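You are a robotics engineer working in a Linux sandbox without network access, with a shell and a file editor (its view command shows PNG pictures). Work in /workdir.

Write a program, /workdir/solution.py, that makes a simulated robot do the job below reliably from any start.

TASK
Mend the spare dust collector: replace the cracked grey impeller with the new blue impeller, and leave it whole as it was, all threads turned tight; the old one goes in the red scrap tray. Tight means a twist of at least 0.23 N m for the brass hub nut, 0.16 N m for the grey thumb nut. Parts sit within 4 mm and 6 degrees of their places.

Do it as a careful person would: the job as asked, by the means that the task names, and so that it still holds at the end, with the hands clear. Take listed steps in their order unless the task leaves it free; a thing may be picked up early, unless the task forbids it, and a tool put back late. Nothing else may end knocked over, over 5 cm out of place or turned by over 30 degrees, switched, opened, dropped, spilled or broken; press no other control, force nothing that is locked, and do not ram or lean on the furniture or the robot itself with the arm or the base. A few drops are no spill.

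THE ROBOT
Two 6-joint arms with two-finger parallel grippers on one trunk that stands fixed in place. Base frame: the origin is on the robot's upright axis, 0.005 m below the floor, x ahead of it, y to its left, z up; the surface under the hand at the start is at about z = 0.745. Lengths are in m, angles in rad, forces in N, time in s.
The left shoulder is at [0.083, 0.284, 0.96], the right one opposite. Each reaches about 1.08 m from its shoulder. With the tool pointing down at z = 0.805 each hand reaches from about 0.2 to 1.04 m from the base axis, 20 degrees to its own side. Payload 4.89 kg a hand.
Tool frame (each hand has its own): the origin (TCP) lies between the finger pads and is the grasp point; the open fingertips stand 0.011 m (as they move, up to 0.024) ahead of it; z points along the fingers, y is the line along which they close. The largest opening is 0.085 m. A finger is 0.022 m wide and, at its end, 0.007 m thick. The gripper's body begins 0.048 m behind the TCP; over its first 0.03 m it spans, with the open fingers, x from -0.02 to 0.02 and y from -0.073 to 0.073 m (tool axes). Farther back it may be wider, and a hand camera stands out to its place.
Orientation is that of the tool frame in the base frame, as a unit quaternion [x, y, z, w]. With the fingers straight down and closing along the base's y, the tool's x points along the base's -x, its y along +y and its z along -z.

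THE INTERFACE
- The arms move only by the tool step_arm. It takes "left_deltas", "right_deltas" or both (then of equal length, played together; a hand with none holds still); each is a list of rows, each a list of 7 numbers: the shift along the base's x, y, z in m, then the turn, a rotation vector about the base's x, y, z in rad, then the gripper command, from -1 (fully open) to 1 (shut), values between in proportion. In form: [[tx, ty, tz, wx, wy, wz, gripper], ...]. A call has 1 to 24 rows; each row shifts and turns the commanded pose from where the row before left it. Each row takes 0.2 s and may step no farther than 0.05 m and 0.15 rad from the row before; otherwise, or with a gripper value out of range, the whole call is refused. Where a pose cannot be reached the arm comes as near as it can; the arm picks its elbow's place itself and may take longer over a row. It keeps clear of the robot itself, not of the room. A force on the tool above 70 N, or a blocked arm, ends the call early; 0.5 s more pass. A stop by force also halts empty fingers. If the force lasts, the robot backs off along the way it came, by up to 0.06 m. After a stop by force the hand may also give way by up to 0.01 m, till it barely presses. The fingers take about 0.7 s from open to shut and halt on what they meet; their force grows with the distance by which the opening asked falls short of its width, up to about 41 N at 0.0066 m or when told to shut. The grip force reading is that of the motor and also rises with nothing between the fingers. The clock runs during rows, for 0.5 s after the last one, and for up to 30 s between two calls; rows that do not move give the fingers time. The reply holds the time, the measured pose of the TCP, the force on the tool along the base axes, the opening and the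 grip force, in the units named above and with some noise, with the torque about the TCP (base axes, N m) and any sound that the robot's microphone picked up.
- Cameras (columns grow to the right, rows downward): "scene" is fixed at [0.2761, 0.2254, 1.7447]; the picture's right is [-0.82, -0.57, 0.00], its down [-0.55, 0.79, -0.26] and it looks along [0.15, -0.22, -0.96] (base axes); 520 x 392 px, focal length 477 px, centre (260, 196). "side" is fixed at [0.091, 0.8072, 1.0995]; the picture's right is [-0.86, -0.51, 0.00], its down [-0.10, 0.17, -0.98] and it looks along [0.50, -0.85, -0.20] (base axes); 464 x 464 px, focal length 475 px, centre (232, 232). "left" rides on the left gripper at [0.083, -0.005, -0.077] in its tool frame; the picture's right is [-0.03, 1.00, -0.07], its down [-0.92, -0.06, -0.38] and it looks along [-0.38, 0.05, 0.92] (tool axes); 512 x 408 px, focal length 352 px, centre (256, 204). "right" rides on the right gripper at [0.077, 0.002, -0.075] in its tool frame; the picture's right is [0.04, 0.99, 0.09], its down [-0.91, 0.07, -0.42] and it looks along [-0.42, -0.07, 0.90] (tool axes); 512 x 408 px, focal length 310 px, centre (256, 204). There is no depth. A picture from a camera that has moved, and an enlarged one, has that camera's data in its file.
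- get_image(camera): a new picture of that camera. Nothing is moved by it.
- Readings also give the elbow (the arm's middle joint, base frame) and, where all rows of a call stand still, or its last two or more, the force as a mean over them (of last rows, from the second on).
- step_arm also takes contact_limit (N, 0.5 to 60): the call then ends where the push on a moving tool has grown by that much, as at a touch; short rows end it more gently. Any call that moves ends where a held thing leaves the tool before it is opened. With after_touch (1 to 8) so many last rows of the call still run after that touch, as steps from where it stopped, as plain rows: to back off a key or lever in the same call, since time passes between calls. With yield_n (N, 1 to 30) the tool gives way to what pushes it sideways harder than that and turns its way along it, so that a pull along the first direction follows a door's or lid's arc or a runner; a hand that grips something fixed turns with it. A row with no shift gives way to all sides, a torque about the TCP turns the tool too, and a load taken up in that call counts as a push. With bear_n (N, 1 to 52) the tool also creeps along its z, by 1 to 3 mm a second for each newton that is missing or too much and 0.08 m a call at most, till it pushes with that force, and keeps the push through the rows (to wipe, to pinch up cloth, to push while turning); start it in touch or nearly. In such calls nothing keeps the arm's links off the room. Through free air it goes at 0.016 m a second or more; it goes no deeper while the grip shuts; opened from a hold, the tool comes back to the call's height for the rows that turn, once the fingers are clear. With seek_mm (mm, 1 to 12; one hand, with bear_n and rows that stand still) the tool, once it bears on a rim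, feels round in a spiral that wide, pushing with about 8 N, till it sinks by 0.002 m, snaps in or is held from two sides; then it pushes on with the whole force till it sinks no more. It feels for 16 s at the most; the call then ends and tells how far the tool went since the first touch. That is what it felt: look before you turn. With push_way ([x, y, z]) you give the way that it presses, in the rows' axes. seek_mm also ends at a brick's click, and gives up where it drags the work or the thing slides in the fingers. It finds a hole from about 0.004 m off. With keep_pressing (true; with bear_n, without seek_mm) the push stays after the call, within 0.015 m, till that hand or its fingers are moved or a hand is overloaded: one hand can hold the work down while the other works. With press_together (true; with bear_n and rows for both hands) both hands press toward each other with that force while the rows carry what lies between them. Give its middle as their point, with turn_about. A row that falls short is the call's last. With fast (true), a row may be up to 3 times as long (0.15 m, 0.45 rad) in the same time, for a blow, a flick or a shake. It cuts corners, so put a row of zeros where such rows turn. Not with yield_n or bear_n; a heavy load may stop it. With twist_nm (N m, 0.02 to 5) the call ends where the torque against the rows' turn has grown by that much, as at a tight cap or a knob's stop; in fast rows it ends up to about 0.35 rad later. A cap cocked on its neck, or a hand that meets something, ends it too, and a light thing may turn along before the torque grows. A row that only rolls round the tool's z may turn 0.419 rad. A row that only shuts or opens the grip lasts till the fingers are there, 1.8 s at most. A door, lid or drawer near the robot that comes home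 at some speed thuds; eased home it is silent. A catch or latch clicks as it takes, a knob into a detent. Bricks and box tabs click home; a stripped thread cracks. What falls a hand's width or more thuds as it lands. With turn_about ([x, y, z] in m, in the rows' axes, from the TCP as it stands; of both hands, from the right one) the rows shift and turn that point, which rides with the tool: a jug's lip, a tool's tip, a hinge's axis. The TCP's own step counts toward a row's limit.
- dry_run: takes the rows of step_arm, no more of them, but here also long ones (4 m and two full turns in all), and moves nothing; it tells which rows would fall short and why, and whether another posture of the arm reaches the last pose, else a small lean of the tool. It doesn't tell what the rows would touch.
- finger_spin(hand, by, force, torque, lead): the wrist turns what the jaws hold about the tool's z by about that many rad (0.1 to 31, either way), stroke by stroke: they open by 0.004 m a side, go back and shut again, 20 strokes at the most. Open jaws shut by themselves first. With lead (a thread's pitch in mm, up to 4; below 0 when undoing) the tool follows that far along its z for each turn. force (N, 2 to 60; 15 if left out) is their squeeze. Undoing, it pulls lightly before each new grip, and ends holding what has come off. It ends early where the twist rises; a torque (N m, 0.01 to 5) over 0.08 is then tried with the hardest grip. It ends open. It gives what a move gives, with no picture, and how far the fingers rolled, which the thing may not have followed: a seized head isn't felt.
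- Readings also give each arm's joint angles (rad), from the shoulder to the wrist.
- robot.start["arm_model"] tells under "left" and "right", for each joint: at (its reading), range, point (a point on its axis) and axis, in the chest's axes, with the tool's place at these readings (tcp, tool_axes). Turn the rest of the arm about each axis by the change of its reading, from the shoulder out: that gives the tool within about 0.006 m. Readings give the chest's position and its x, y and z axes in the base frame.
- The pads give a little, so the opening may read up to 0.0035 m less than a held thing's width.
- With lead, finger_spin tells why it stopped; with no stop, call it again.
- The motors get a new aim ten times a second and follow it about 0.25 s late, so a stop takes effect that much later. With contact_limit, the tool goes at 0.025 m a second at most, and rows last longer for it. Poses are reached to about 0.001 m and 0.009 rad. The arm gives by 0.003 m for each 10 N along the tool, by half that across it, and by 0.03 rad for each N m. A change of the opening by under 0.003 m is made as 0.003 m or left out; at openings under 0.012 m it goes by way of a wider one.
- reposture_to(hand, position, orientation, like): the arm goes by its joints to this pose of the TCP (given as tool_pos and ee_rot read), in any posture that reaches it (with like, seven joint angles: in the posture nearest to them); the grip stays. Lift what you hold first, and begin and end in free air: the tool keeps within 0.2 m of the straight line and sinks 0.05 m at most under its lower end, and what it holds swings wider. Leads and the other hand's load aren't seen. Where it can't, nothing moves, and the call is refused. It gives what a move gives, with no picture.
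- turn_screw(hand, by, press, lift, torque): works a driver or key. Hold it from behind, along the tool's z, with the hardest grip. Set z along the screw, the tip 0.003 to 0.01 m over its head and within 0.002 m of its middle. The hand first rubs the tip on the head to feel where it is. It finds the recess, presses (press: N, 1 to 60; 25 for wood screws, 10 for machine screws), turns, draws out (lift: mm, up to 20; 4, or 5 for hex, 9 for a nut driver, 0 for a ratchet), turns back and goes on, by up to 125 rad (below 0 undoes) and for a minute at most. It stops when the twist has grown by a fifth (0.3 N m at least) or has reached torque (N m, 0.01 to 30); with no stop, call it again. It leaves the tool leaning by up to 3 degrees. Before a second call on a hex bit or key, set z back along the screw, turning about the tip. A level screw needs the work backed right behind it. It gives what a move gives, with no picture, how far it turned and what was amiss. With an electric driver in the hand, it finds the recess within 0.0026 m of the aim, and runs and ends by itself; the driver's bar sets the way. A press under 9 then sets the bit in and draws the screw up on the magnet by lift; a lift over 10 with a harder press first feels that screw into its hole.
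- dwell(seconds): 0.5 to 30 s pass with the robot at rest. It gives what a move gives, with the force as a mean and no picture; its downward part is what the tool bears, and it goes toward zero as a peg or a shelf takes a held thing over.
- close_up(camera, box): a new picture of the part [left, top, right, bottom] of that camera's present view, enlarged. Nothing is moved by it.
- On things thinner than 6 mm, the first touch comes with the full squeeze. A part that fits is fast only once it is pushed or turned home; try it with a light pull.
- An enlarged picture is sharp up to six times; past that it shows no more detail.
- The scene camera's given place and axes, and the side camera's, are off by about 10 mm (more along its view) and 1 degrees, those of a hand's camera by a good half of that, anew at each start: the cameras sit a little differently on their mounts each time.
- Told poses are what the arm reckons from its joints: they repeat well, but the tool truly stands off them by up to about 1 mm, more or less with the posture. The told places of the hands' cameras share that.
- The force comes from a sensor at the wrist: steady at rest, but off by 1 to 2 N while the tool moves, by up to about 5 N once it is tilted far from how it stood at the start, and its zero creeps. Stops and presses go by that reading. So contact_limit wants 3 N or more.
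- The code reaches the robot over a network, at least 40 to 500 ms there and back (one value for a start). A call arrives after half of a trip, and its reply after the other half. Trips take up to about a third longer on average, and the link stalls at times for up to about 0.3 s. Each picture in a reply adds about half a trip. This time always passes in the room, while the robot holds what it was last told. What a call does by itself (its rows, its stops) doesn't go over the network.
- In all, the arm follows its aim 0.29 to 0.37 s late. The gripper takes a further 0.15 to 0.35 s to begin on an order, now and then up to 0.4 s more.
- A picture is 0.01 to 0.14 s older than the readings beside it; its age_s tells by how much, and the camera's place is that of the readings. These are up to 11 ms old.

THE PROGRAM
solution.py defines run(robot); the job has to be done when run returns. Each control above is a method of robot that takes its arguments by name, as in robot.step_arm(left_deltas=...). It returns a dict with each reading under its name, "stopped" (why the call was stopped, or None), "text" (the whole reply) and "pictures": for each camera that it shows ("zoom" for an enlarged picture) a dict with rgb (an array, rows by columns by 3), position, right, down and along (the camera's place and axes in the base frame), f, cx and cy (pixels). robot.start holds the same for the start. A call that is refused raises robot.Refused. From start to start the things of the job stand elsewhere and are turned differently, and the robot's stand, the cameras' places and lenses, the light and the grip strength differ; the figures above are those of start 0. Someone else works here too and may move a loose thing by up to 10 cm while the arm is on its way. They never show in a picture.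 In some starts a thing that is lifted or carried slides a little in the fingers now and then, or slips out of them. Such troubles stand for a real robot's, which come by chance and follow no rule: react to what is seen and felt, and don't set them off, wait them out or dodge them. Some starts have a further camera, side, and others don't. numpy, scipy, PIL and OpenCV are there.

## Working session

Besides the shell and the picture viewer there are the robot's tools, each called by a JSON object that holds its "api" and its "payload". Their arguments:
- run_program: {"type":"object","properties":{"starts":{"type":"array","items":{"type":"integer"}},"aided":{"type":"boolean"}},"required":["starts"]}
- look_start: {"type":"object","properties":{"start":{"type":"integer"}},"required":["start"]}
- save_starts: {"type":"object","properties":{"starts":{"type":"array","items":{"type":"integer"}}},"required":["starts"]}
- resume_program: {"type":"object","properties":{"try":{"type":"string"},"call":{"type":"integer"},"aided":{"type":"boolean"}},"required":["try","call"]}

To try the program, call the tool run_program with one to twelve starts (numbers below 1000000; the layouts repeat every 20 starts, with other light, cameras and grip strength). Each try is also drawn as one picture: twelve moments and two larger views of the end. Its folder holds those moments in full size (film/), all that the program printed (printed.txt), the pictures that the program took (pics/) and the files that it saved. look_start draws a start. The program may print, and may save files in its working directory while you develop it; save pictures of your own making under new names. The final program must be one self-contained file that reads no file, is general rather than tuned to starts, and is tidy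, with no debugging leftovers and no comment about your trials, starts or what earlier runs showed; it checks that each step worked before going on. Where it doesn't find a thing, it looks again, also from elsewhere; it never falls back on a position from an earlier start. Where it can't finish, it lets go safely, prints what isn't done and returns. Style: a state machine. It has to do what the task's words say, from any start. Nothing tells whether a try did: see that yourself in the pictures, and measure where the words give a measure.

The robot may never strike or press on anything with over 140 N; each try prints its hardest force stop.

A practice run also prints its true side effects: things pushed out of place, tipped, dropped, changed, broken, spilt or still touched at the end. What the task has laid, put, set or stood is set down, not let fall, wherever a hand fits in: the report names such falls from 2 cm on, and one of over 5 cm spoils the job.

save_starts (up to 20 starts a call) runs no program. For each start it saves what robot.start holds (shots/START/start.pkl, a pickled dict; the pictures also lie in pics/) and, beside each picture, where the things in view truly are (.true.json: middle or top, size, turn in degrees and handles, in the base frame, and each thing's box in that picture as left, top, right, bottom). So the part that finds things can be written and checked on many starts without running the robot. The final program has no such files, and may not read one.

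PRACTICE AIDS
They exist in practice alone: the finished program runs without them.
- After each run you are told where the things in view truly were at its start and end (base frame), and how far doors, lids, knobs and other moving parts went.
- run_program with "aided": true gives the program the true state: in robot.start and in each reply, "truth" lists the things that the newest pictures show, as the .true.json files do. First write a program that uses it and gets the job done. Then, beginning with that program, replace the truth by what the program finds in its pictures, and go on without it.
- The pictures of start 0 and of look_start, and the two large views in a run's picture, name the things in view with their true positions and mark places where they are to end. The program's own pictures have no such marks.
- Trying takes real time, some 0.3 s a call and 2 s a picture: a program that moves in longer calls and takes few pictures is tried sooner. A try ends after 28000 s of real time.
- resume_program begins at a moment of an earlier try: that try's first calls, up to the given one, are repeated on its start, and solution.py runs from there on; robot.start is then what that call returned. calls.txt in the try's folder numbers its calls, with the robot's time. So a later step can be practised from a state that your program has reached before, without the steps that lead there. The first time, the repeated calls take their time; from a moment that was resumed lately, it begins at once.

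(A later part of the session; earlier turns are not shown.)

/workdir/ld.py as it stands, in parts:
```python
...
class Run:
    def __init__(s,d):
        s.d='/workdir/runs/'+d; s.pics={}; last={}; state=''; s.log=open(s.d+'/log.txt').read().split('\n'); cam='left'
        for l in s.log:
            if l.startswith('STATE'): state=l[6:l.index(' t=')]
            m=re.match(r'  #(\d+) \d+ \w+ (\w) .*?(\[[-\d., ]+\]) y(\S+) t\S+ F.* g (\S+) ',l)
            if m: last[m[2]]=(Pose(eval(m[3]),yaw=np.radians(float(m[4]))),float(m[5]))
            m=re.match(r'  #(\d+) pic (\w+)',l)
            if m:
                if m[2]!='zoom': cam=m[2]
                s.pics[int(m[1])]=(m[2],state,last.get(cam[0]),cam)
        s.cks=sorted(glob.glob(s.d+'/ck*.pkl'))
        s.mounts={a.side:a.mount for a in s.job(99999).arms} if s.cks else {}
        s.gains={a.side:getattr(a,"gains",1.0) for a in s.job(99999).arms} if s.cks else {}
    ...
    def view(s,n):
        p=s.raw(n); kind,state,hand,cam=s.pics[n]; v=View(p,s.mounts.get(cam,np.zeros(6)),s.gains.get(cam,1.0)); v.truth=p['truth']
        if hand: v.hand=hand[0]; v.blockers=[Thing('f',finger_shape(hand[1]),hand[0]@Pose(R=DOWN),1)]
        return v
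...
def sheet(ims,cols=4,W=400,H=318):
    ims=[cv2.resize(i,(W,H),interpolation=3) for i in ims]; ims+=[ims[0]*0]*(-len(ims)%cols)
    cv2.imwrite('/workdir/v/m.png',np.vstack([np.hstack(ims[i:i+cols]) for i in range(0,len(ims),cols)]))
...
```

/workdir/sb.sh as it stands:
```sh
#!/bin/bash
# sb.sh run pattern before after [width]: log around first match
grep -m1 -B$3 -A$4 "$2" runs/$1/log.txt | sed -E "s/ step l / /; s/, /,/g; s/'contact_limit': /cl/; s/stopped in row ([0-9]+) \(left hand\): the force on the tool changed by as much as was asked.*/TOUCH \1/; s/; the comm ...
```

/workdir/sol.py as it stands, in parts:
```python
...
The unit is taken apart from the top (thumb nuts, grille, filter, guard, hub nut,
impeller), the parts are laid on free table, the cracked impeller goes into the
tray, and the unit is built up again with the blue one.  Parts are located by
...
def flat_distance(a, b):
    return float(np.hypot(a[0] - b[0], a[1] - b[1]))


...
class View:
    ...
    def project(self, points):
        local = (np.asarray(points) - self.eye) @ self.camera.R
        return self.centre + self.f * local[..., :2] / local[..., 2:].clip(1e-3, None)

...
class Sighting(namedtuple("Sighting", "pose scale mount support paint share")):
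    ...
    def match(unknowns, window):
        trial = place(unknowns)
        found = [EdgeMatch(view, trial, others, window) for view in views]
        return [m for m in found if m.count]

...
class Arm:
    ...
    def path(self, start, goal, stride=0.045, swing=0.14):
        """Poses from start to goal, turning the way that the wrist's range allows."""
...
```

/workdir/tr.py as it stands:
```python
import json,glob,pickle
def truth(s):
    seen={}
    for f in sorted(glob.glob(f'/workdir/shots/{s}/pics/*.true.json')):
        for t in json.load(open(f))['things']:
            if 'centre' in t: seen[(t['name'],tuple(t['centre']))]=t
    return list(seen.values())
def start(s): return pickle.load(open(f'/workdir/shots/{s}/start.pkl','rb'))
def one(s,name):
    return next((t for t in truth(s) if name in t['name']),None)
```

{"api": "run_program", "payload": {"starts": [60,62,63,66,68,69,71,78], "aided": true}}

```text
start 60: the program ran to its end; ended at 1648 s after 1047 calls; force stops 1, the hardest at 70 N; side effects: dc cracked was dropped, not set down; dc nut was dropped, not set down; picture: runs/012_start60/film.png
truly, at the start (base frame, m): spare dust collector case middle [0.53, 0.168, 0.797], turned -41.0 degrees; blue impeller middle [0.35, -0.072, 0.755], turned 127.0 degrees; fan guard middle [0.53, 0.168, 0.817], turned -41.0 degrees; pleated filter cassette middle [0.53, 0.168, 0.828], turned -41.0 degrees; padded grille middle [0.53, 0.168, 0.839], turned -41.0 degrees; grey thumb nut middle [0.475, 0.216, 0.845], turned -41.0 degrees; grey thumb nut middle [0.585, 0.12, 0.845], turned -41.0 degrees; red scrap tray top [0.491, -0.174, 0.749], turned 61.0 degrees; leaflet middle [0.79, -0.033, 0.885], turned -92.0 degrees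; red scrap tray middle [0.491, -0.174, 0.761], turned -119.0 degrees
truly, at the end (base frame, m): spare dust collector case middle [0.412, 0.255, 0.797], turned 96.0 degrees; blue impeller middle [0.384, 0.088, 0.761], turned 127.0 degrees; fan guard middle [0.386, -0.017, 0.769], turned -84.0 degrees; pleated filter cassette middle [0.346, 0.426, 0.754], turned -82.0 degrees; padded grille middle [0.501, 0.405, 0.796], turned -110.0 degrees; brass hub nut middle [0.371, 0.109, 0.751], turned 79.0 degrees; grey thumb nut middle [0.333, 0.122, 0.751], turned -134.0 degrees; grey thumb nut middle [0.414, 0.037, 0.751], turned 94.0 degrees; cracked grey impeller middle [0.516, 0.043, 0.755], turned 179.0 degrees; red scrap tray top [0.491, -0.174, 0.749], turned 61.0 degrees
Setback: the fingers did not close on the hub nut
Setback: the fingers did not close on the hub nut
Setback: the fingers did not close on the hub nut
Setback: in drop the hub nut is nowhere to be seen
Setback: in drop the fingers met something above the second thumb nut
The dust collector is mended.

start 62: the program ran to its end; ended at 1494 s after 967 calls; force stops 0; side effects: dc cracked was dropped, not set down; picture: runs/012_start62/film.png
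truly, at the start (base frame, m): spare dust collector case middle [0.518, 0.125, 0.785], turned -99.0 degrees; blue impeller middle [0.493, -0.042, 0.743], turned 65.0 degrees; fan guard middle [0.518, 0.125, 0.805], turned -99.0 degrees; pleated filter cassette middle [0.518, 0.125, 0.816], turned -99.0 degrees; padded grille middle [0.518, 0.125, 0.827], turned -99.0 degrees; grey thumb nut middle [0.53, 0.198, 0.834], turned -99.0 degrees; grey thumb nut middle [0.506, 0.052, 0.834], turned -99.0 degrees; red scrap tray top [0.603, -0.236, 0.737], turned 72.0 degrees; small spray bottle middle [0.663, 0.571, 0.845], turned -168.0 degrees; red scrap tray middle [0.603, -0.236, 0.747], turned -108.0 degrees; leaflet middle [0.787, 0.178, 0.87], turned -93.0 degrees
truly, at the end (base frame, m): spare dust collector case middle [0.568, -0.175, 0.785], turned -150.0 degrees; blue impeller middle [0.44, -0.243, 0.743], turned 2.0 degrees; fan guard middle [0.584, -0.164, 0.805], turned -76.0 degrees; pleated filter cassette middle [0.388, -0.269, 0.754], turned -149.0 degrees; padded grille middle [0.546, 0.026, 0.752], turned -69.0 degrees; brass hub nut middle [0.605, 0.012, 0.738], turned -90.0 degrees; grey thumb nut middle [0.395, 0.14, 0.739], turned 145.0 degrees; grey thumb nut middle [0.624, -0.019, 0.739], turned -100.0 degrees; cracked grey impeller middle [0.695, -0.068, 0.743], turned 0.0 degrees; red scrap tray top [0.615, -0.352, 0.737], turned 107.0 degrees
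The dust collector is mended.

start 63: the program ran to its end; ended at 1592 s after 924 calls; force stops 1, the hardest at 96 N; side effects: none; picture: runs/012_start63/film.png
truly, at the start (base frame, m): spare dust collector case middle [0.477, 0.14, 0.79], turned -131.0 degrees; blue impeller middle [0.367, -0.085, 0.748], turned -42.0 degrees; fan guard middle [0.477, 0.14, 0.81], turned -131.0 degrees; pleated filter cassette middle [0.477, 0.14, 0.821], turned -131.0 degrees; padded grille middle [0.477, 0.14, 0.832], turned -131.0 degrees; grey thumb nut middle [0.525, 0.196, 0.838], turned -131.0 degrees; grey thumb nut middle [0.429, 0.085, 0.838], turned -131.0 degrees; red scrap tray top [0.54, -0.189, 0.742], turned 94.0 degrees; bag of cotton pads middle [0.566, 0.427, 0.838], turned 168.0 degrees; red scrap tray middle [0.54, -0.189, 0.754], turned -86.0 degrees; leaflet middle [0.759, 0.069, 0.874], turned -89.0 degrees; dusting brush middle [0.799, 0.404, 0.798], turned -46.0 degrees
truly, at the end (base frame, m): spare dust collector case middle [0.47, 0.15, 0.79], turned -133.0 degrees; blue impeller middle [0.411, 0.018, 0.748], turned -43.0 degrees; fan guard middle [0.382, -0.046, 0.757], turned -130.0 degrees; pleated filter cassette middle [0.588, 0.008, 0.746], turned -169.0 degrees; padded grille middle [0.516, 0.287, 0.801], turned -122.0 degrees; brass hub nut middle [0.365, -0.016, 0.749], turned 131.0 degrees; grey thumb nut middle [0.575, 0.276, 0.744], turned 68.0 degrees; grey thumb nut middle [0.302, 0.24, 0.744], turned 149.0 degrees; cracked grey impeller middle [0.479, -0.045, 0.748], turned 172.0 degrees; red scrap tray top [0.54, -0.189, 0.742], turned 94.0 degrees; polish remover bottle middle [0.477, -0.474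, 0.806], turned -23.0 degrees
Setback: the grille did not come to rest where it should
Setback: in drop the left arm was stopped: stopped in row 1 (left hand): the force on the tool passed its limi
The dust collector is mended.

start 66: the program ran to its end; ended at 984 s after 619 calls; force stops 0; side effects: none; picture: runs/012_start66/film.png
truly, at the start (base frame, m): spare dust collector case middle [0.498, 0.276, 0.786], turned -70.0 degrees; blue impeller middle [0.533, 0.042, 0.744], turned 143.0 degrees; fan guard middle [0.498, 0.276, 0.806], turned -70.0 degrees; pleated filter cassette middle [0.498, 0.276, 0.817], turned -70.0 degrees; padded grille middle [0.498, 0.276, 0.828], turned -70.0 degrees; grey thumb nut middle [0.472, 0.346, 0.835], turned -70.0 degrees; grey thumb nut middle [0.523, 0.206, 0.835], turned -70.0 degrees; red scrap tray top [0.544, -0.192, 0.737], turned 94.0 degrees; leaflet middle [0.834, 0.1, 0.86], turned -86.0 degrees; red scrap tray middle [0.544, -0.192, 0.748], turned -86.0 degrees
truly, at the end (base frame, m): spare dust collector case middle [0.476, 0.276, 0.786], turned -83.0 degrees; blue impeller middle [0.533, 0.042, 0.744], turned 143.0 degrees; fan guard middle [0.461, 0.369, 0.803], turned -82.0 degrees; pleated filter cassette middle [0.38, 0.02, 0.742], turned -70.0 degrees; padded grille middle [0.69, 0.411, 0.753], turned -70.0 degrees; brass hub nut middle [0.476, 0.276, 0.783], turned -83.0 degrees; grey thumb nut middle [0.361, 0.219, 0.739], turned -101.0 degrees; grey thumb nut middle [0.344, 0.29, 0.739], turned -57.0 degrees; cracked grey impeller middle [0.476, 0.273, 0.766], turned -83.0 degrees; red scrap tray top [0.544, -0.192, 0.737], turned 94.0 degrees; small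 spray bottle middle [0.503, -0.48, 0.845], turned 169.0 degrees
Setback: the second thumb nut slipped out of the fingers
Setback: the left arm was stopped: stopped in row 5 (left hand): the held thing left the tool; the commanded p
Setback: the fan guard cannot be made out
Setback: the fan guard cannot be made out
Setback: the fan guard cannot be made out
Setback: the fan guard cannot be made out
Setback: the fan guard is nowhere to be seen
Setback: the fan guard cannot be made out
Giving up: too many tries to take off the fan guard

start 68: the program ran to its end; ended at 578 s after 442 calls; force stops 1, the hardest at 131 N; side effects: linen spray tipped; linen spray was pushed out of place; picture: runs/012_start68/film.png
truly, at the start (base frame, m): spare dust collector case middle [0.474, 0.152, 0.793], turned -87.0 degrees; blue impeller middle [0.5, -0.027, 0.75], turned 104.0 degrees; fan guard middle [0.474, 0.152, 0.814], turned -87.0 degrees; pleated filter cassette middle [0.474, 0.152, 0.825], turned -87.0 degrees; padded grille middle [0.474, 0.152, 0.837], turned -87.0 degrees; grey thumb nut middle [0.471, 0.229, 0.844], turned -87.0 degrees; grey thumb nut middle [0.478, 0.076, 0.844], turned -87.0 degrees; red scrap tray top [0.481, -0.298, 0.743], turned 112.0 degrees; hand gel pump bottle middle [0.698, 0.293, 0.841], turned -117.0 degrees; small spray bottle middle [0.553, 0.43, 0.851], turned -94.0 degrees; leaflet middle [0.787, -0.084, 0.872], turned -84.0 degrees; red scrap tray middle [0.481, -0.298, 0.753], turned -68.0 degrees
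truly, at the end (base frame, m): spare dust collector case middle [0.592, 0.242, 0.793], turned -28.0 degrees; blue impeller middle [0.5, -0.027, 0.75], turned 104.0 degrees; fan guard middle [0.593, 0.242, 0.814], turned -29.0 degrees; pleated filter cassette middle [0.592, 0.243, 0.825], turned -29.0 degrees; padded grille middle [0.593, 0.242, 0.837], turned -29.0 degrees; grey thumb nut middle [0.525, 0.278, 0.844], turned -111.0 degrees; grey thumb nut middle [0.659, 0.206, 0.844], turned -27.0 degrees; red scrap tray top [0.481, -0.298, 0.743], turned 112.0 degrees; small spray bottle middle [0.452, 0.639, 0.758], turned -173.0 degrees
Setback: the first thumb nut does not turn
Setback: the first thumb nut does not turn
Setback: the first thumb nut does not turn
Setback: the first thumb nut does not turn
Setback: the first thumb nut slipped out of the fingers
Setback: the first thumb nut does not turn
Setback: the fingers did not close on the first thumb nut
Giving up: too many tries to take off the first thumb nut

start 69: the program ran to its end; ended at 1277 s after 903 calls; force stops 0; side effects: dc cracked was dropped, not set down; dc hub nut was dropped, not set down; picture: runs/012_start69/film.png
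truly, at the start (base frame, m): spare dust collector case middle [0.424, 0.166, 0.786], turned -71.0 degrees; blue impeller middle [0.377, -0.069, 0.743], turned -142.0 degrees; fan guard middle [0.424, 0.166, 0.807], turned -71.0 degrees; pleated filter cassette middle [0.424, 0.166, 0.818], turned -71.0 degrees; padded grille middle [0.424, 0.166, 0.829], turned -71.0 degrees; grey thumb nut middle [0.4, 0.237, 0.836], turned -71.0 degrees; grey thumb nut middle [0.448, 0.094, 0.836], turned -71.0 degrees; red scrap tray top [0.564, -0.205, 0.736], turned 102.0 degrees; bag of cotton pads middle [0.658, 0.538, 0.832], turned 173.0 degrees; red scrap tray middle [0.564, -0.205, 0.747], turned -78.0 degrees; leaflet middle [0.779, 0.159, 0.863], turned -70.0 degrees
truly, at the end (base frame, m): spare dust collector case middle [0.415, 0.172, 0.786], turned -67.0 degrees; blue impeller middle [0.43, 0.011, 0.745], turned -149.0 degrees; fan guard middle [0.354, 0.534, 0.739], turned -96.0 degrees; pleated filter cassette middle [0.523, -0.001, 0.741], turned -72.0 degrees; padded grille middle [0.425, 0.318, 0.797], turned -83.0 degrees; grey thumb nut middle [0.374, -0.066, 0.739], turned -87.0 degrees; grey thumb nut middle [0.474, 0.179, 0.75], turned 30.0 degrees; cracked grey impeller middle [0.511, -0.052, 0.759], turned -69.0 degrees; red scrap tray top [0.564, -0.205, 0.736], turned 102.0 degrees
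Setback: in drop the filter is no longer where it was
The dust collector is mended.

start 71: the program ran to its end; ended at 607 s after 480 calls; force stops 0; side effects: none; picture: runs/012_start71/film.png
truly, at the start (base frame, m): spare dust collector case middle [0.459, 0.318, 0.799], turned -35.0 degrees; blue impeller middle [0.41, 0.052, 0.755], turned -50.0 degrees; fan guard middle [0.459, 0.318, 0.82], turned -35.0 degrees; pleated filter cassette middle [0.459, 0.318, 0.831], turned -35.0 degrees; padded grille middle [0.459, 0.318, 0.843], turned -35.0 degrees; grey thumb nut middle [0.396, 0.363, 0.85], turned -35.0 degrees; grey thumb nut middle [0.523, 0.273, 0.85], turned -35.0 degrees; red scrap tray top [0.506, -0.146, 0.747], turned 119.0 degrees; small spray bottle middle [0.471, 0.629, 0.856], turned 58.0 degrees; leaflet middle [0.724, 0.006, 0.867], turned -88.0 degrees; red scrap tray middle [0.506, -0.146, 0.758], turned -61.0 degrees
truly, at the end (base frame, m): spare dust collector case middle [0.315, 0.431, 0.799], turned 132.0 degrees; blue impeller middle [0.41, 0.052, 0.755], turned -50.0 degrees; fan guard middle [0.315, 0.431, 0.82], turned 132.0 degrees; pleated filter cassette middle [0.315, 0.431, 0.831], turned 132.0 degrees; padded grille middle [0.315, 0.431, 0.843], turned 132.0 degrees; grey thumb nut middle [0.37, 0.169, 0.75], turned 125.0 degrees; grey thumb nut middle [0.262, 0.488, 0.85], turned 133.0 degrees; red scrap tray top [0.506, -0.146, 0.747], turned 119.0 degrees; small spray bottle middle [0.471, 0.629, 0.856], turned 58.0 degrees
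Setback: the first thumb nut does not turn
Setback: the fingers met something above the second thumb nut
Setback: the fingers met something above the second thumb nut
Setback: the fingers met something above the second thumb nut
Setback: the fingers met something above the second thumb nut
Setback: the fingers met something above the second thumb nut
Setback: the fingers met something above the second thumb nut
Setback: the fingers met something above the second thumb nut
Giving up: too many tries to take off the second thumb nut

start 78: the program ran to its end; ended at 798 s after 515 calls; force stops 0; side effects: dc case hangs over the edge; picture: runs/012_start78/film.png
truly, at the start (base frame, m): spare dust collector case middle [0.423, 0.149, 0.788], turned -59.0 degrees; blue impeller middle [0.382, -0.114, 0.744], turned 84.0 degrees; fan guard middle [0.423, 0.149, 0.809], turned -59.0 degrees; pleated filter cassette middle [0.423, 0.149, 0.82], turned -59.0 degrees; padded grille middle [0.423, 0.149, 0.832], turned -59.0 degrees; grey thumb nut middle [0.383, 0.214, 0.839], turned -59.0 degrees; grey thumb nut middle [0.463, 0.083, 0.839], turned -59.0 degrees; red scrap tray top [0.57, -0.147, 0.737], turned 107.0 degrees; red scrap tray middle [0.57, -0.147, 0.748], turned -73.0 degrees; dusting brush middle [0.565, 0.3, 0.794], turned 57.0 degrees; leaflet middle [0.81, 0.162, 0.875], turned -82.0 degrees
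truly, at the end (base frame, m): spare dust collector case middle [0.293, 0.192, 0.785], turned -158.0 degrees; blue impeller middle [0.382, -0.114, 0.744], turned 84.0 degrees; fan guard middle [0.292, 0.192, 0.806], turned -158.0 degrees; pleated filter cassette middle [0.29, 0.19, 0.817], turned -158.0 degrees; padded grille middle [0.289, 0.191, 0.828], turned -158.0 degrees; grey thumb nut middle [0.33, 0.011, 0.74], turned -107.0 degrees; grey thumb nut middle [0.219, 0.162, 0.83], turned -156.0 degrees; red scrap tray top [0.57, -0.147, 0.737], turned 107.0 degrees
Setback: the second thumb nut is nowhere to be seen
Setback: the second thumb nut is nowhere to be seen
Setback: the left arm was stopped: stopped in row 5 (left hand): the arm was blocked (arm near the robot's bod
Setback: the second thumb nut is nowhere to be seen
Setback: the second thumb nut is nowhere to be seen
Setback: the second thumb nut is nowhere to be seen
Setback: the left arm was stopped: stopped in row 6 (left hand): the arm was blocked (arm near the robot's bod
Giving up: too many tries to take off the second thumb nut
```

```bash
cd /workdir
cat > ex.py <<'E'
import glob,re,sys
for d in sorted(glob.glob('/workdir/runs/'+sys.argv[1])):
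    o=''
    for l in open(d+'/log.txt'):
        if not l.startswith('EX'): continue
        if 'NUT' in l: o+='\n'+d[-2:]+' '+l[7:12]
        elif ' cal ' in l:
            m=re.match(r'EX cal gf (\d+) T (\S+) case \[(\S*)\] nut (.*)',l)
            if 'cal' not in o.split('\n')[-1]: o+=' cal gf'+m[1]+' c'+m[3]
            o+=' %s:%d'%(m[4].strip('[]'),float(m[2])*100)
        elif 'onset' in l or ' end ' in l or 'initial' in l:
            m=re.match(r'EX (.*) case \[(\S*)\] nut (.*)',l); o+=('\n   ' if 'onset' in l else ' ')+'%s c%s n%s'%(m[1][0] if 'onset' in l else '',m[2][:-2],m[3].strip('[]'))
        elif ' tw ' in l:
            m=re.match(r'EX gf (\S+) tw (.*) fz (.*)',l); fz=eval(m[3]); o+=' gf%s [%s] fz%d..%d'%(m[1],' '.join('%d'%(x*100) for x in eval(m[2])),fz[0],fz[-1])
        else: o+=' '+re.sub(r't: \S+ \| ','',l[3:].strip())[:170]
    print(o)
E
python3 ex.py '012*'
```

```text
60 first  c-41 n0 cal gf26 c-41.0 329:1 333:1 337:3 341:5 345:8 349:7 352:10 356:15 359:17 2:12 259:2 263:1
   A c-45 n349 gf93.6 [11 13 15 18 9 24 27 34 35 47 42 54] fz16..18  c-47 n28
   B c-46 n351 gf45.7 [5 14 20 22 25 30 32 36 41 40] fz15..17  c-47 n21
   C c-46 n350 stops so far: 1, the hardest at 70 N | fingers rolled: 2.007 | strokes: 2  c-133 n17
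   D c-132 n354 T 0.54 fz 15  c-141 n36
60 hub n  c145 n0 cal gf26 c144.0 329:2 333:0 337:1 341:2 345:6 349:7 352:12 353:14 354:18 356:22 358:21 358:17 358:15
   A c146 n357 gf94.1 [19 13 19 48 50 40 52 69 75] fz16..20  c138 n18
   B c-133 n16 gf44.7 [23 21 25 35 30 32 28 26 36 42 48 39 34] fz15..10  c-133 n18
   C c-43 n17 stops so far: 1, the hardest at 70 N | fingers rolled: 2.007 | strokes: 2  c-158 n16
   D c-69 n15 T 0.60 fz 14  c-102 n16

62 first  c-99 n0 cal gf18 c-99.0 330:2 334:1 338:4 342:4 346:8 350:9 354:12 358:18 1:13 2:18 2:17 2:11
   A c-99 n350 gf60.5 [12 7 20 12 20 15 38 44 50 51 57] fz13..15  c-99 n24
   B c-99 n354 gf20.6 [13 15 14 13 18 6 20 23 16 23 19 20 15 16 14 17 17 20 26 21 23 25 27 25 26 25] fz13..11  c-99 n40
   C c-99 n351 fingers rolled: 0.14 | strokes: 2 | stopped: the twist at the wrist rose to the torque asked for  c-99 n11
   D c-99 n347 T 0.67 fz 17  c-99 n32
62 hub n  c-99 n0 cal gf17 c-99.0 329:1 333:-1 337:-1 341:1 345:3 349:5 351:8 351:6 352:5 354:12 356:14 356:14 356:14 356:10
   A c-99 n355 gf60.3 [12 20 27 43 48 55 60 60] fz16..16  c-99 n16
   B c-99 n357 gf21.0 [10 15 22 20 21 18 16 12 15 19 25 21 20 19 15 21] fz12..8  c-99 n0
   C c-99 n355 fingers rolled: 0.14 | strokes: 2 | stopped: the twist at the wrist rose to the torque asked for  c-99 n8
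   D c-99 n356 T 0.59 fz 14  c-99 n17

63 first  c-131 n0 cal gf17 c-131.0 330:2 334:3 337:5 341:8 345:5 349:9 352:11 355:8 357:17 359:4 1:19
   A c-130 n348 gf89.9 [9 14 19 20 19 28 32 44 48 56] fz17..17  c-130 n21
   B c-130 n348 gf32.7 [10 15 19 18 26 32 40 39 36 31] fz12..12  c-130 n12
   C c-129 n349 fingers rolled: 0.419 | strokes: 2 | stopped: the twist at the wrist rose to the torque asked for  c-129 n20
   D c-128 n347 T 0.91 fz 19  c-128 n37
63 hub n  c-128 n0 cal gf14 c-128.0 330:2 334:1 339:2 343:4 346:5 350:8 354:11 354:12 354:11 354:9 355:13 356:17 358:21
   A c-128 n356 gf91.1 [6 12 23 35 56 44 74 63 72] fz13..12  c-129 n16
   B c-129 n354 gf34.7 [22 25 27 22 17 23 25 31 28 27 25 25 33 37 40 35] fz14..10  c-129 n5
   C c-128 n356 fingers rolled: 0.14 | strokes: 2 | stopped: the twist at the wrist rose to the torque asked for  c-132 n10
   D c-132 n353 T 0.89 fz 16  c-133 n25

66 first  c-70 n0 cal gf17 c-69.0 330:4 334:4 338:4 342:7 346:8 349:11 353:14 355:13 357:19 359:19 2:24
   A c-69 n352 gf46.4 [13 20 17 28 32 32 44 49 56] fz13..12  c-70 n20
   B c-69 n350 gf23.2 [6 18 23 19 28 26 30 30 23 24] fz14..13  c-69 n9
   C c-69 n346 fingers rolled: 0.314 | strokes: 2 | stopped: the twist at the wrist rose to the torque asked for  c-73 n11
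   D c-73 n348 T 0.54 fz 14  c-83 n27

68 first  c-87 n0 cal gf24 c-87.0 330:2 334:2 338:2 342:2 345:4 349:5 352:2 354:5 356:9 358:6 80:7 80:7 80:12 80:19 80:18 80:10
   A c-87 n81 gf82.8 [75 79 68 55 43] fz13..12  c-87 n81
   B c-87 n81 gf46.8 [28 31 28 15 19 14 22 26 31 28 18 20 30 35 33 41] fz12..6  c-87 n88
   C c-86 n87 fingers rolled: 0.0 | strokes: 2 | stopped: the twist at the wrist rose to the torque asked for  c-85 n87
   D c-85 n86 T 0.69 fz 11  c-85 n87

69 first  c-71 n0 cal gf19 c-71.0 330:3 334:4 338:5 342:8 346:9 350:14 354:14 357:18 1:20 3:23 3:20
   A c-70 n352 gf83.6 [1 17 17 3 27 -1 13 24 35 41 56 66 73] fz13..12  c-70 n31
   B c-70 n349 gf35.1 [11 15 13 24 20 31 31 32 38 38 42] fz14..14  c-70 n16
   C c-69 n352 fingers rolled: 0.297 | strokes: 2 | stopped: the twist at the wrist rose to the torque asked for  c-68 n19
   D c-68 n350 T 0.84 fz 15  c-68 n37
69 hub n  c-68 n0 cal gf22 c-68.0 330:2 333:2 338:2 341:3 345:6 349:8 353:14 357:23 358:28 0:28 0:25 0:24
   A c-68 n355 gf84.0 [21 32 32 40 36 61 55 87] fz15..13  c-68 n19
   B c-68 n356 gf38.9 [26 32 36 40 36 36 33 30] fz14..13  c-68 n6
   C c-68 n356 fingers rolled: 0.0 | strokes: 2 | stopped: the twist at the wrist rose to the torque asked for  c-68 n5
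   D c-67 n355 T 0.82 fz 14  c-68 n23

71 first  c-35 n0 cal gf14 c-35.0 330:-2 334:1 338:-3 342:-1 346:3 350:6 353:4 357:8 1:14 3:17 3:12 3:12 3:4
   A c-35 n354 gf76.2 [10 8 15 28 35 37 35 55 56] fz19..18  c-35 n23
   B c-35 n357 gf23.1 [14 12 17 18 16 13 13 15 13 16 8 19 23 25 22 23 27 28 31 30 32 31] fz11..12  c-35 n49
   C c-34 n47 fingers rolled: 0.0 | strokes: 2 | stopped: the twist at the wrist rose to the torque asked for  c-34 n47
   D c-34 n45 T 0.72 fz 10  c-34 n45

78 first  c-59 n0 cal gf17 c-59.0 329:2 333:3 337:1 341:3 345:5 349:8 353:10 357:12 0:18 69:26 69:21 69:22 69:26
   A c-51 n1 gf92.8 [24 17 13 -5 34 -12 51 15 24 45 44 40] fz9..26  c-55 n36
   B c-54 n353 gf34.5 [14 8 20 10 28 28 40 41 45 39] fz15..18  c-54 n23
   C c-53 n353 fingers rolled: 0.14 | strokes: 2 | stopped: the twist at the wrist rose to the torque asked for  c-54 n11
   D c-53 n354 T 0.80 fz 9  c-55 n43
```

```bash
cd /workdir
grep -ho "heard: [a-z ,]*" runs/012*/log.txt | sort | uniq -c; ./sb.sh 012_start71 "met something above" 14 0 190 | cut -c1-190; ./sb.sh 012_start60 "did not close on the hub" 6 0 190
python3 - <<'E'
import tr,numpy as np
from scipy.spatial.transform import Rotation as R
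from scipy.optimize import least_squares
m=tr.start(0)['arm_model']['left']; print(m.keys() if isinstance(m,dict) else m)
J=m['joints']; print([(j['at'],j['range']) for j in J])
def fk(q):
    p=np.array(m['tcp']); A=np.array(m['tool_axes']).T
    for j,a in list(zip(J,q))[::-1]:
        r=R.from_rotvec(np.array(j['axis'])*(a-j['at'])).as_matrix(); p=r@(p-j['point'])+j['point']; A=r@A
    return p+(0,0,.96),A
q0=np.array([j['at'] for j in J]); lo,hi=np.array([j['range'] for j in J]).T; A0=fk(q0)[1]
for z in (.755,.78,.85,1.0,1.13):
    q=q0; o=[]
    for r in np.arange(.40,.16,-.01):
        s=least_squares(lambda q:np.r_[fk(q)[0]-(.06+r*np.cos(-.25),.42+r*np.sin(-.25),z),(fk(q)[1]-A0).ravel()],q,bounds=(lo-1e-6,hi+1e-6)); q=s.x
        if s.cost>1e-7: break
    print(z,round(r,2),q.round(2))
E
```

```text
     11 heard: thud
      5 heard: thud 
 fit grille #383 dof3 [0.3139 0.4309 0.8226] yaw 132.4 tilt 0.0 sup 0.98 paint 1.00 share 0.52 moved [-0.2 -0.1 0. ]
 fit second thumb nut #383 dof3 [0.2612 0.489 0.844 ] yaw 132.4 tilt 0.0 sup 0.87 paint 1.00 share 1.00 moved [-0.1 0.4 0. ]
 #384 511 n2 d[-0.2,0.7,-25.0] w-0.00 [0.3249,0.5109,0.9216] y42.5 t0.3 F [-0.4,0.7,0.7] T [-0.1,-0.05,0.0] g 0.0347 0.0 
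 #385 pic left
 fit second thumb nut #385 dof3 [0.2609 0.4889 0.844 ] yaw 132.4 tilt 0.0 sup 0.84 paint 1.00 share 1.00 moved [-0.2 -0.1 0. ]
 #386 512 n2 d[-63.9,-21.9,-36.3] w0.00 [0.2695,0.4916,0.8892] y42.5 t0.3 F [-0.2,1.0,0.9] T [-0.15,-0.04,0.02] g 0.0347 0.0 left hand out of reach,approached as far as the arm can: row 2 (r
 #387 513 n1 d[-6.0,-1.9,-2.9] w-0.00 [0.2695,0.4917,0.8893] y42.5 t0.3 F [-0.1,0.9,0.8] T [-0.13,-0.04,0.01] g 0.0347 0.1 left hand out of reach,approached as far as the arm can: row 1 (row
 #388 514 n1 d[-6.0,-1.9,-3.0] w-0.00 [0.2695,0.4917,0.8893] y42.5 t0.2 F [0.1,1.0,0.7] T [-0.14,0.01,0.01] g 0.0347 0.1 left hand out of reach,approached as far as the arm can: row 1 (row 1
 #389 515 n1 d[-6.0,-1.9,-3.0] w-0.00 [0.2695,0.4917,0.8893] y42.5 t0.2 F [0.0,1.1,0.6] T [-0.15,-0.02,0.02] g 0.0347 0.0 left hand out of reach,approached as far as the arm can: row 1 (row 
 #390 516 n1 d[-6.0,-1.9,-3.0] w-0.00 [0.2695,0.4917,0.8893] y42.5 t0.2 F [-0.2,1.0,0.8] T [-0.15,-0.04,0.01] g 0.0347 0.1 left hand out of reach,approached as far as the arm can: row 1 (row
 #391 517 n1 d[-6.0,-1.9,-3.0] w-0.00 [0.2695,0.4917,0.8893] y42.5 t0.2 F [0.2,0.9,0.3] T [-0.14,0.01,0.01] g 0.0347 0.0 left hand out of reach,approached as far as the arm can: row 1 (row 1
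 #392 518 n1 d[-6.0,-1.9,-3.0] w-0.00 [0.2695,0.4917,0.8893] y42.5 t0.2 F [0.1,1.1,0.5] T [-0.16,0.0,0.01] g 0.0347 0.1 left hand out of reach,approached as far as the arm can: row 1 (row 1:
 #393 518 n1 d[-6.0,-1.9,-3.0] w-0.00 [0.2695,0.4917,0.8893] y42.5 t0.2 F [0.0,1.2,0.5] T [-0.17,-0.01,0.01] g 0.0347 0.0 left hand out of reach,approached as far as the arm can: row 1 (row 
 #394 520 n4 d[0.0,0.0,-13.7] w0.00 {cl3.0} [0.2695,0.4916,0.8883] y42.5 t0.3 F [-0.3,1.0,0.9] T [-0.14,-0.04,0.01] g 0.0347 0.0 left hand out of reach,approached as far as the arm can: row 
Setback: the fingers met something above the second thumb nut
 #744 1144 n1 d[0.0,0.0,0.0] w0.00 [0.4103,0.2623,0.8207] y-170.1 t0.4 F [-0.3,1.3,2.3] T [-0.15,0.06,0.1] g 0.0224 93.9 stops so far: 1,the hardest at 70 N
 #745 1148 n15 d[0.0,0.0,0.9] w5.80 [0.4103,0.2622,0.8207] y162.3 t0.1 F [-1.0,-0.5,-2.5] T [0.21,-0.18,0.01] g 0.0224 93.6 stops so far: 1,the hardest at 70 N
 #746 1150 n1 d[0.0,0.0,0.0] w0.00 [0.4102,0.2623,0.8219] y162.4 t0.1 F [-0.8,-0.1,-0.2] T [-0.01,-0.13,0.05] g 0.0328 0.1 stops so far: 1,the hardest at 70 N
 #747 1154 n15 d[0.0,0.0,0.0] w-5.80 [0.4102,0.2622,0.8219] y-169.9 t0.3 F [0.0,-0.1,0.2] T [-0.03,0.01,0.04] g 0.0328 0.1 stops so far: 1,the hardest at 70 N
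 #748 1155 n1 d[0.1,-0.1,-0.8] w0.00 [0.4105,0.2621,0.8207] y-169.8 t0.3 F [0.0,-0.3,1.0] T [0.0,0.01,0.05] g 0.0328 0.8 stops so far: 1,the hardest at 70 N
 #749 1156 n1 d[0.0,0.0,0.0] w0.00 [0.4098,0.2621,0.823] y-169.8 t0.2 F [-2.9,-0.2,7.9] T [0.0,0.05,0.08] g 0.0 75.3 stops so far: 1,the hardest at 70 N
Setback: the fingers did not close on the hub nut
dict_keys(['at', 'range', 'point', 'axis', 'slides', 'tcp', 'tool_axes'])Traceback (most recent call last):
  File "<stdin>", line 5, in <module>
KeyError: 'joints'
```

```bash
cd /workdir && cat > ik.py <<'E'
import tr,numpy as np
from scipy.spatial.transform import Rotation as R
from scipy.optimize import least_squares
m=tr.start(0)['arm_model']['left']
J=[{k:m[k][i] for k in ('at','range','point','axis')} for i in range(len(m['at']))]
def fk(q):
    p=np.array(m['tcp']); A=np.array(m['tool_axes']).T
    for j,a in list(zip(J,q))[::-1]:
        r=R.from_rotvec(np.array(j['axis'])*(a-j['at'])).as_matrix(); p=r@(p-j['point'])+j['point']; A=r@A
    return p+(0,0,.96),A
q0=np.array([j['at'] for j in J]); lo,hi=np.array([j['range'] for j in J]).T; A0=fk(q0)[1]
def ik(p,A,q=q0):
    return least_squares(lambda q:np.r_[fk(q)[0]-p,(fk(q)[1]-A).ravel()],q,bounds=(lo-1e-3,hi+1e-3))
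if __name__=='__main__':
  print([(j['at'],j['range']) for j in J])
  for z in (.755,.78,.85,1.0,1.13):
    q=q0; o=[]
    for r in np.arange(.40,.16,-.01):
        s=ik((.06+r*np.cos(-.25),.42+r*np.sin(-.25),z),A0,q); q=s.x
        if s.cost>1e-6: break
    print(z,round(r,2),q.round(2))
E
python3 ik.py; ./sb.sh 012_start63 "did not come to rest" 2 0 300
```

```text
[(-0.1672, [-2.96706, 2.96706]), (0.18291, [-1.65806, 1.95477]), (0.00017, [0.0, 0.0]), (1.58528, [0.03491, 2.86234]), (1.76767, [-1.15192, 4.76475]), (1.57027, [-2.96706, 2.96706]), (-0.16703, [-3.05433, 3.05433])]
0.755 0.26 [-0.29  0.11  0.    2.83  2.94  1.57 -0.29]
0.78 0.25 [-0.31 -0.1   0.    2.83  2.73  1.57 -0.31]
0.85 0.17 [-0.65 -1.11  0.    2.83  1.71  1.57 -0.65]
1.0 0.17 [-0.66 -1.09  0.    2.44  1.35  1.57 -0.66]
1.13 0.17 [-0.66 -0.96  0.    2.09  1.12  1.57 -0.66]
 #409 734 n5 d[-122.5,163.6,0.0] w-0.06 [0.3106,0.3431,0.9032] y48.4 t0.3 F [-0.4,-0.3,-2.0] T [0.05,0.0,-0.02] g 0.0279 90.2 
 #410 739 n22 d[0.0,0.0,-107.7] w0.00 {cl5} [0.3111,0.3435,0.8041] y48.3 t0.2 F [-0.1,0.1,-1.4] T [0.01,0.03,0.01] g 0.0279 90.9 left hand out of reach,approached as far as the arm can: row 21 (row 21: the arm would meet the robot's body; short by 0.004 m and 0.0 rad)
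Setback: the grille did not come to rest where it should
```

```bash
cd /workdir && cat > drops.py <<'E'
from ld import *
import os
TN={'cracked impeller':'cracked grey impeller','blue impeller':'blue impeller','hub nut':'brass hub nut','grille':'padded grille','filter':'pleated filter cassette','fan guard':'fan guard','first thumb nut':'grey thumb nut','second thumb nut':'grey thumb nut'}
def drops(pat='012*'):
    for d in sorted(glob.glob('/workdir/runs/'+pat)):
        r=Run(os.path.basename(d))
        for i,l in enumerate(r.log):
            m=re.match(r'DROP (.*) (\[.*)',l)
            if m:
                ns=[int(x[1]) for x in (re.match(r'  #(\d+) pic',k) for k in r.log[i:i+80]) if x][:3]
                if len(ns)==3 and ns[2]-ns[0]<8: yield r,m[1],np.array(eval(m[2])),ns
def truth_of(vs,name,p):
    ts=[t for v in vs for t in v.truth if t['name']==TN[name] and 'centre' in t]
    return min(ts,key=lambda t:flat_distance(t['centre'],p)) if ts else None
if __name__=='__main__':
    ims=[]
    for k,(r,name,p,ns) in enumerate(drops()):
        vs=[r.view(n) for n in ns]; t=truth_of(vs,name,p)
        v=vs[0]; c=v.project(np.array(t['centre']) if t else p); h=60 if 'nut' in name else 110 if 'imp' in name else 200
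        im=cv2.resize(cv2.getRectSubPix(v.rgb[...,::-1].copy(),(2*h,2*h),(float(c[0]),float(c[1]))),(200,200))
        cv2.putText(im,'%d %s %s t%s'%(k,r.d[-2:],name[:6],t and t['tilt']),(2,12),0,.45,(0,255,255),1); ims.append(im)
    sheet(ims,8,200,200)
E
python3 drops.py
```

```text
(no output)
```

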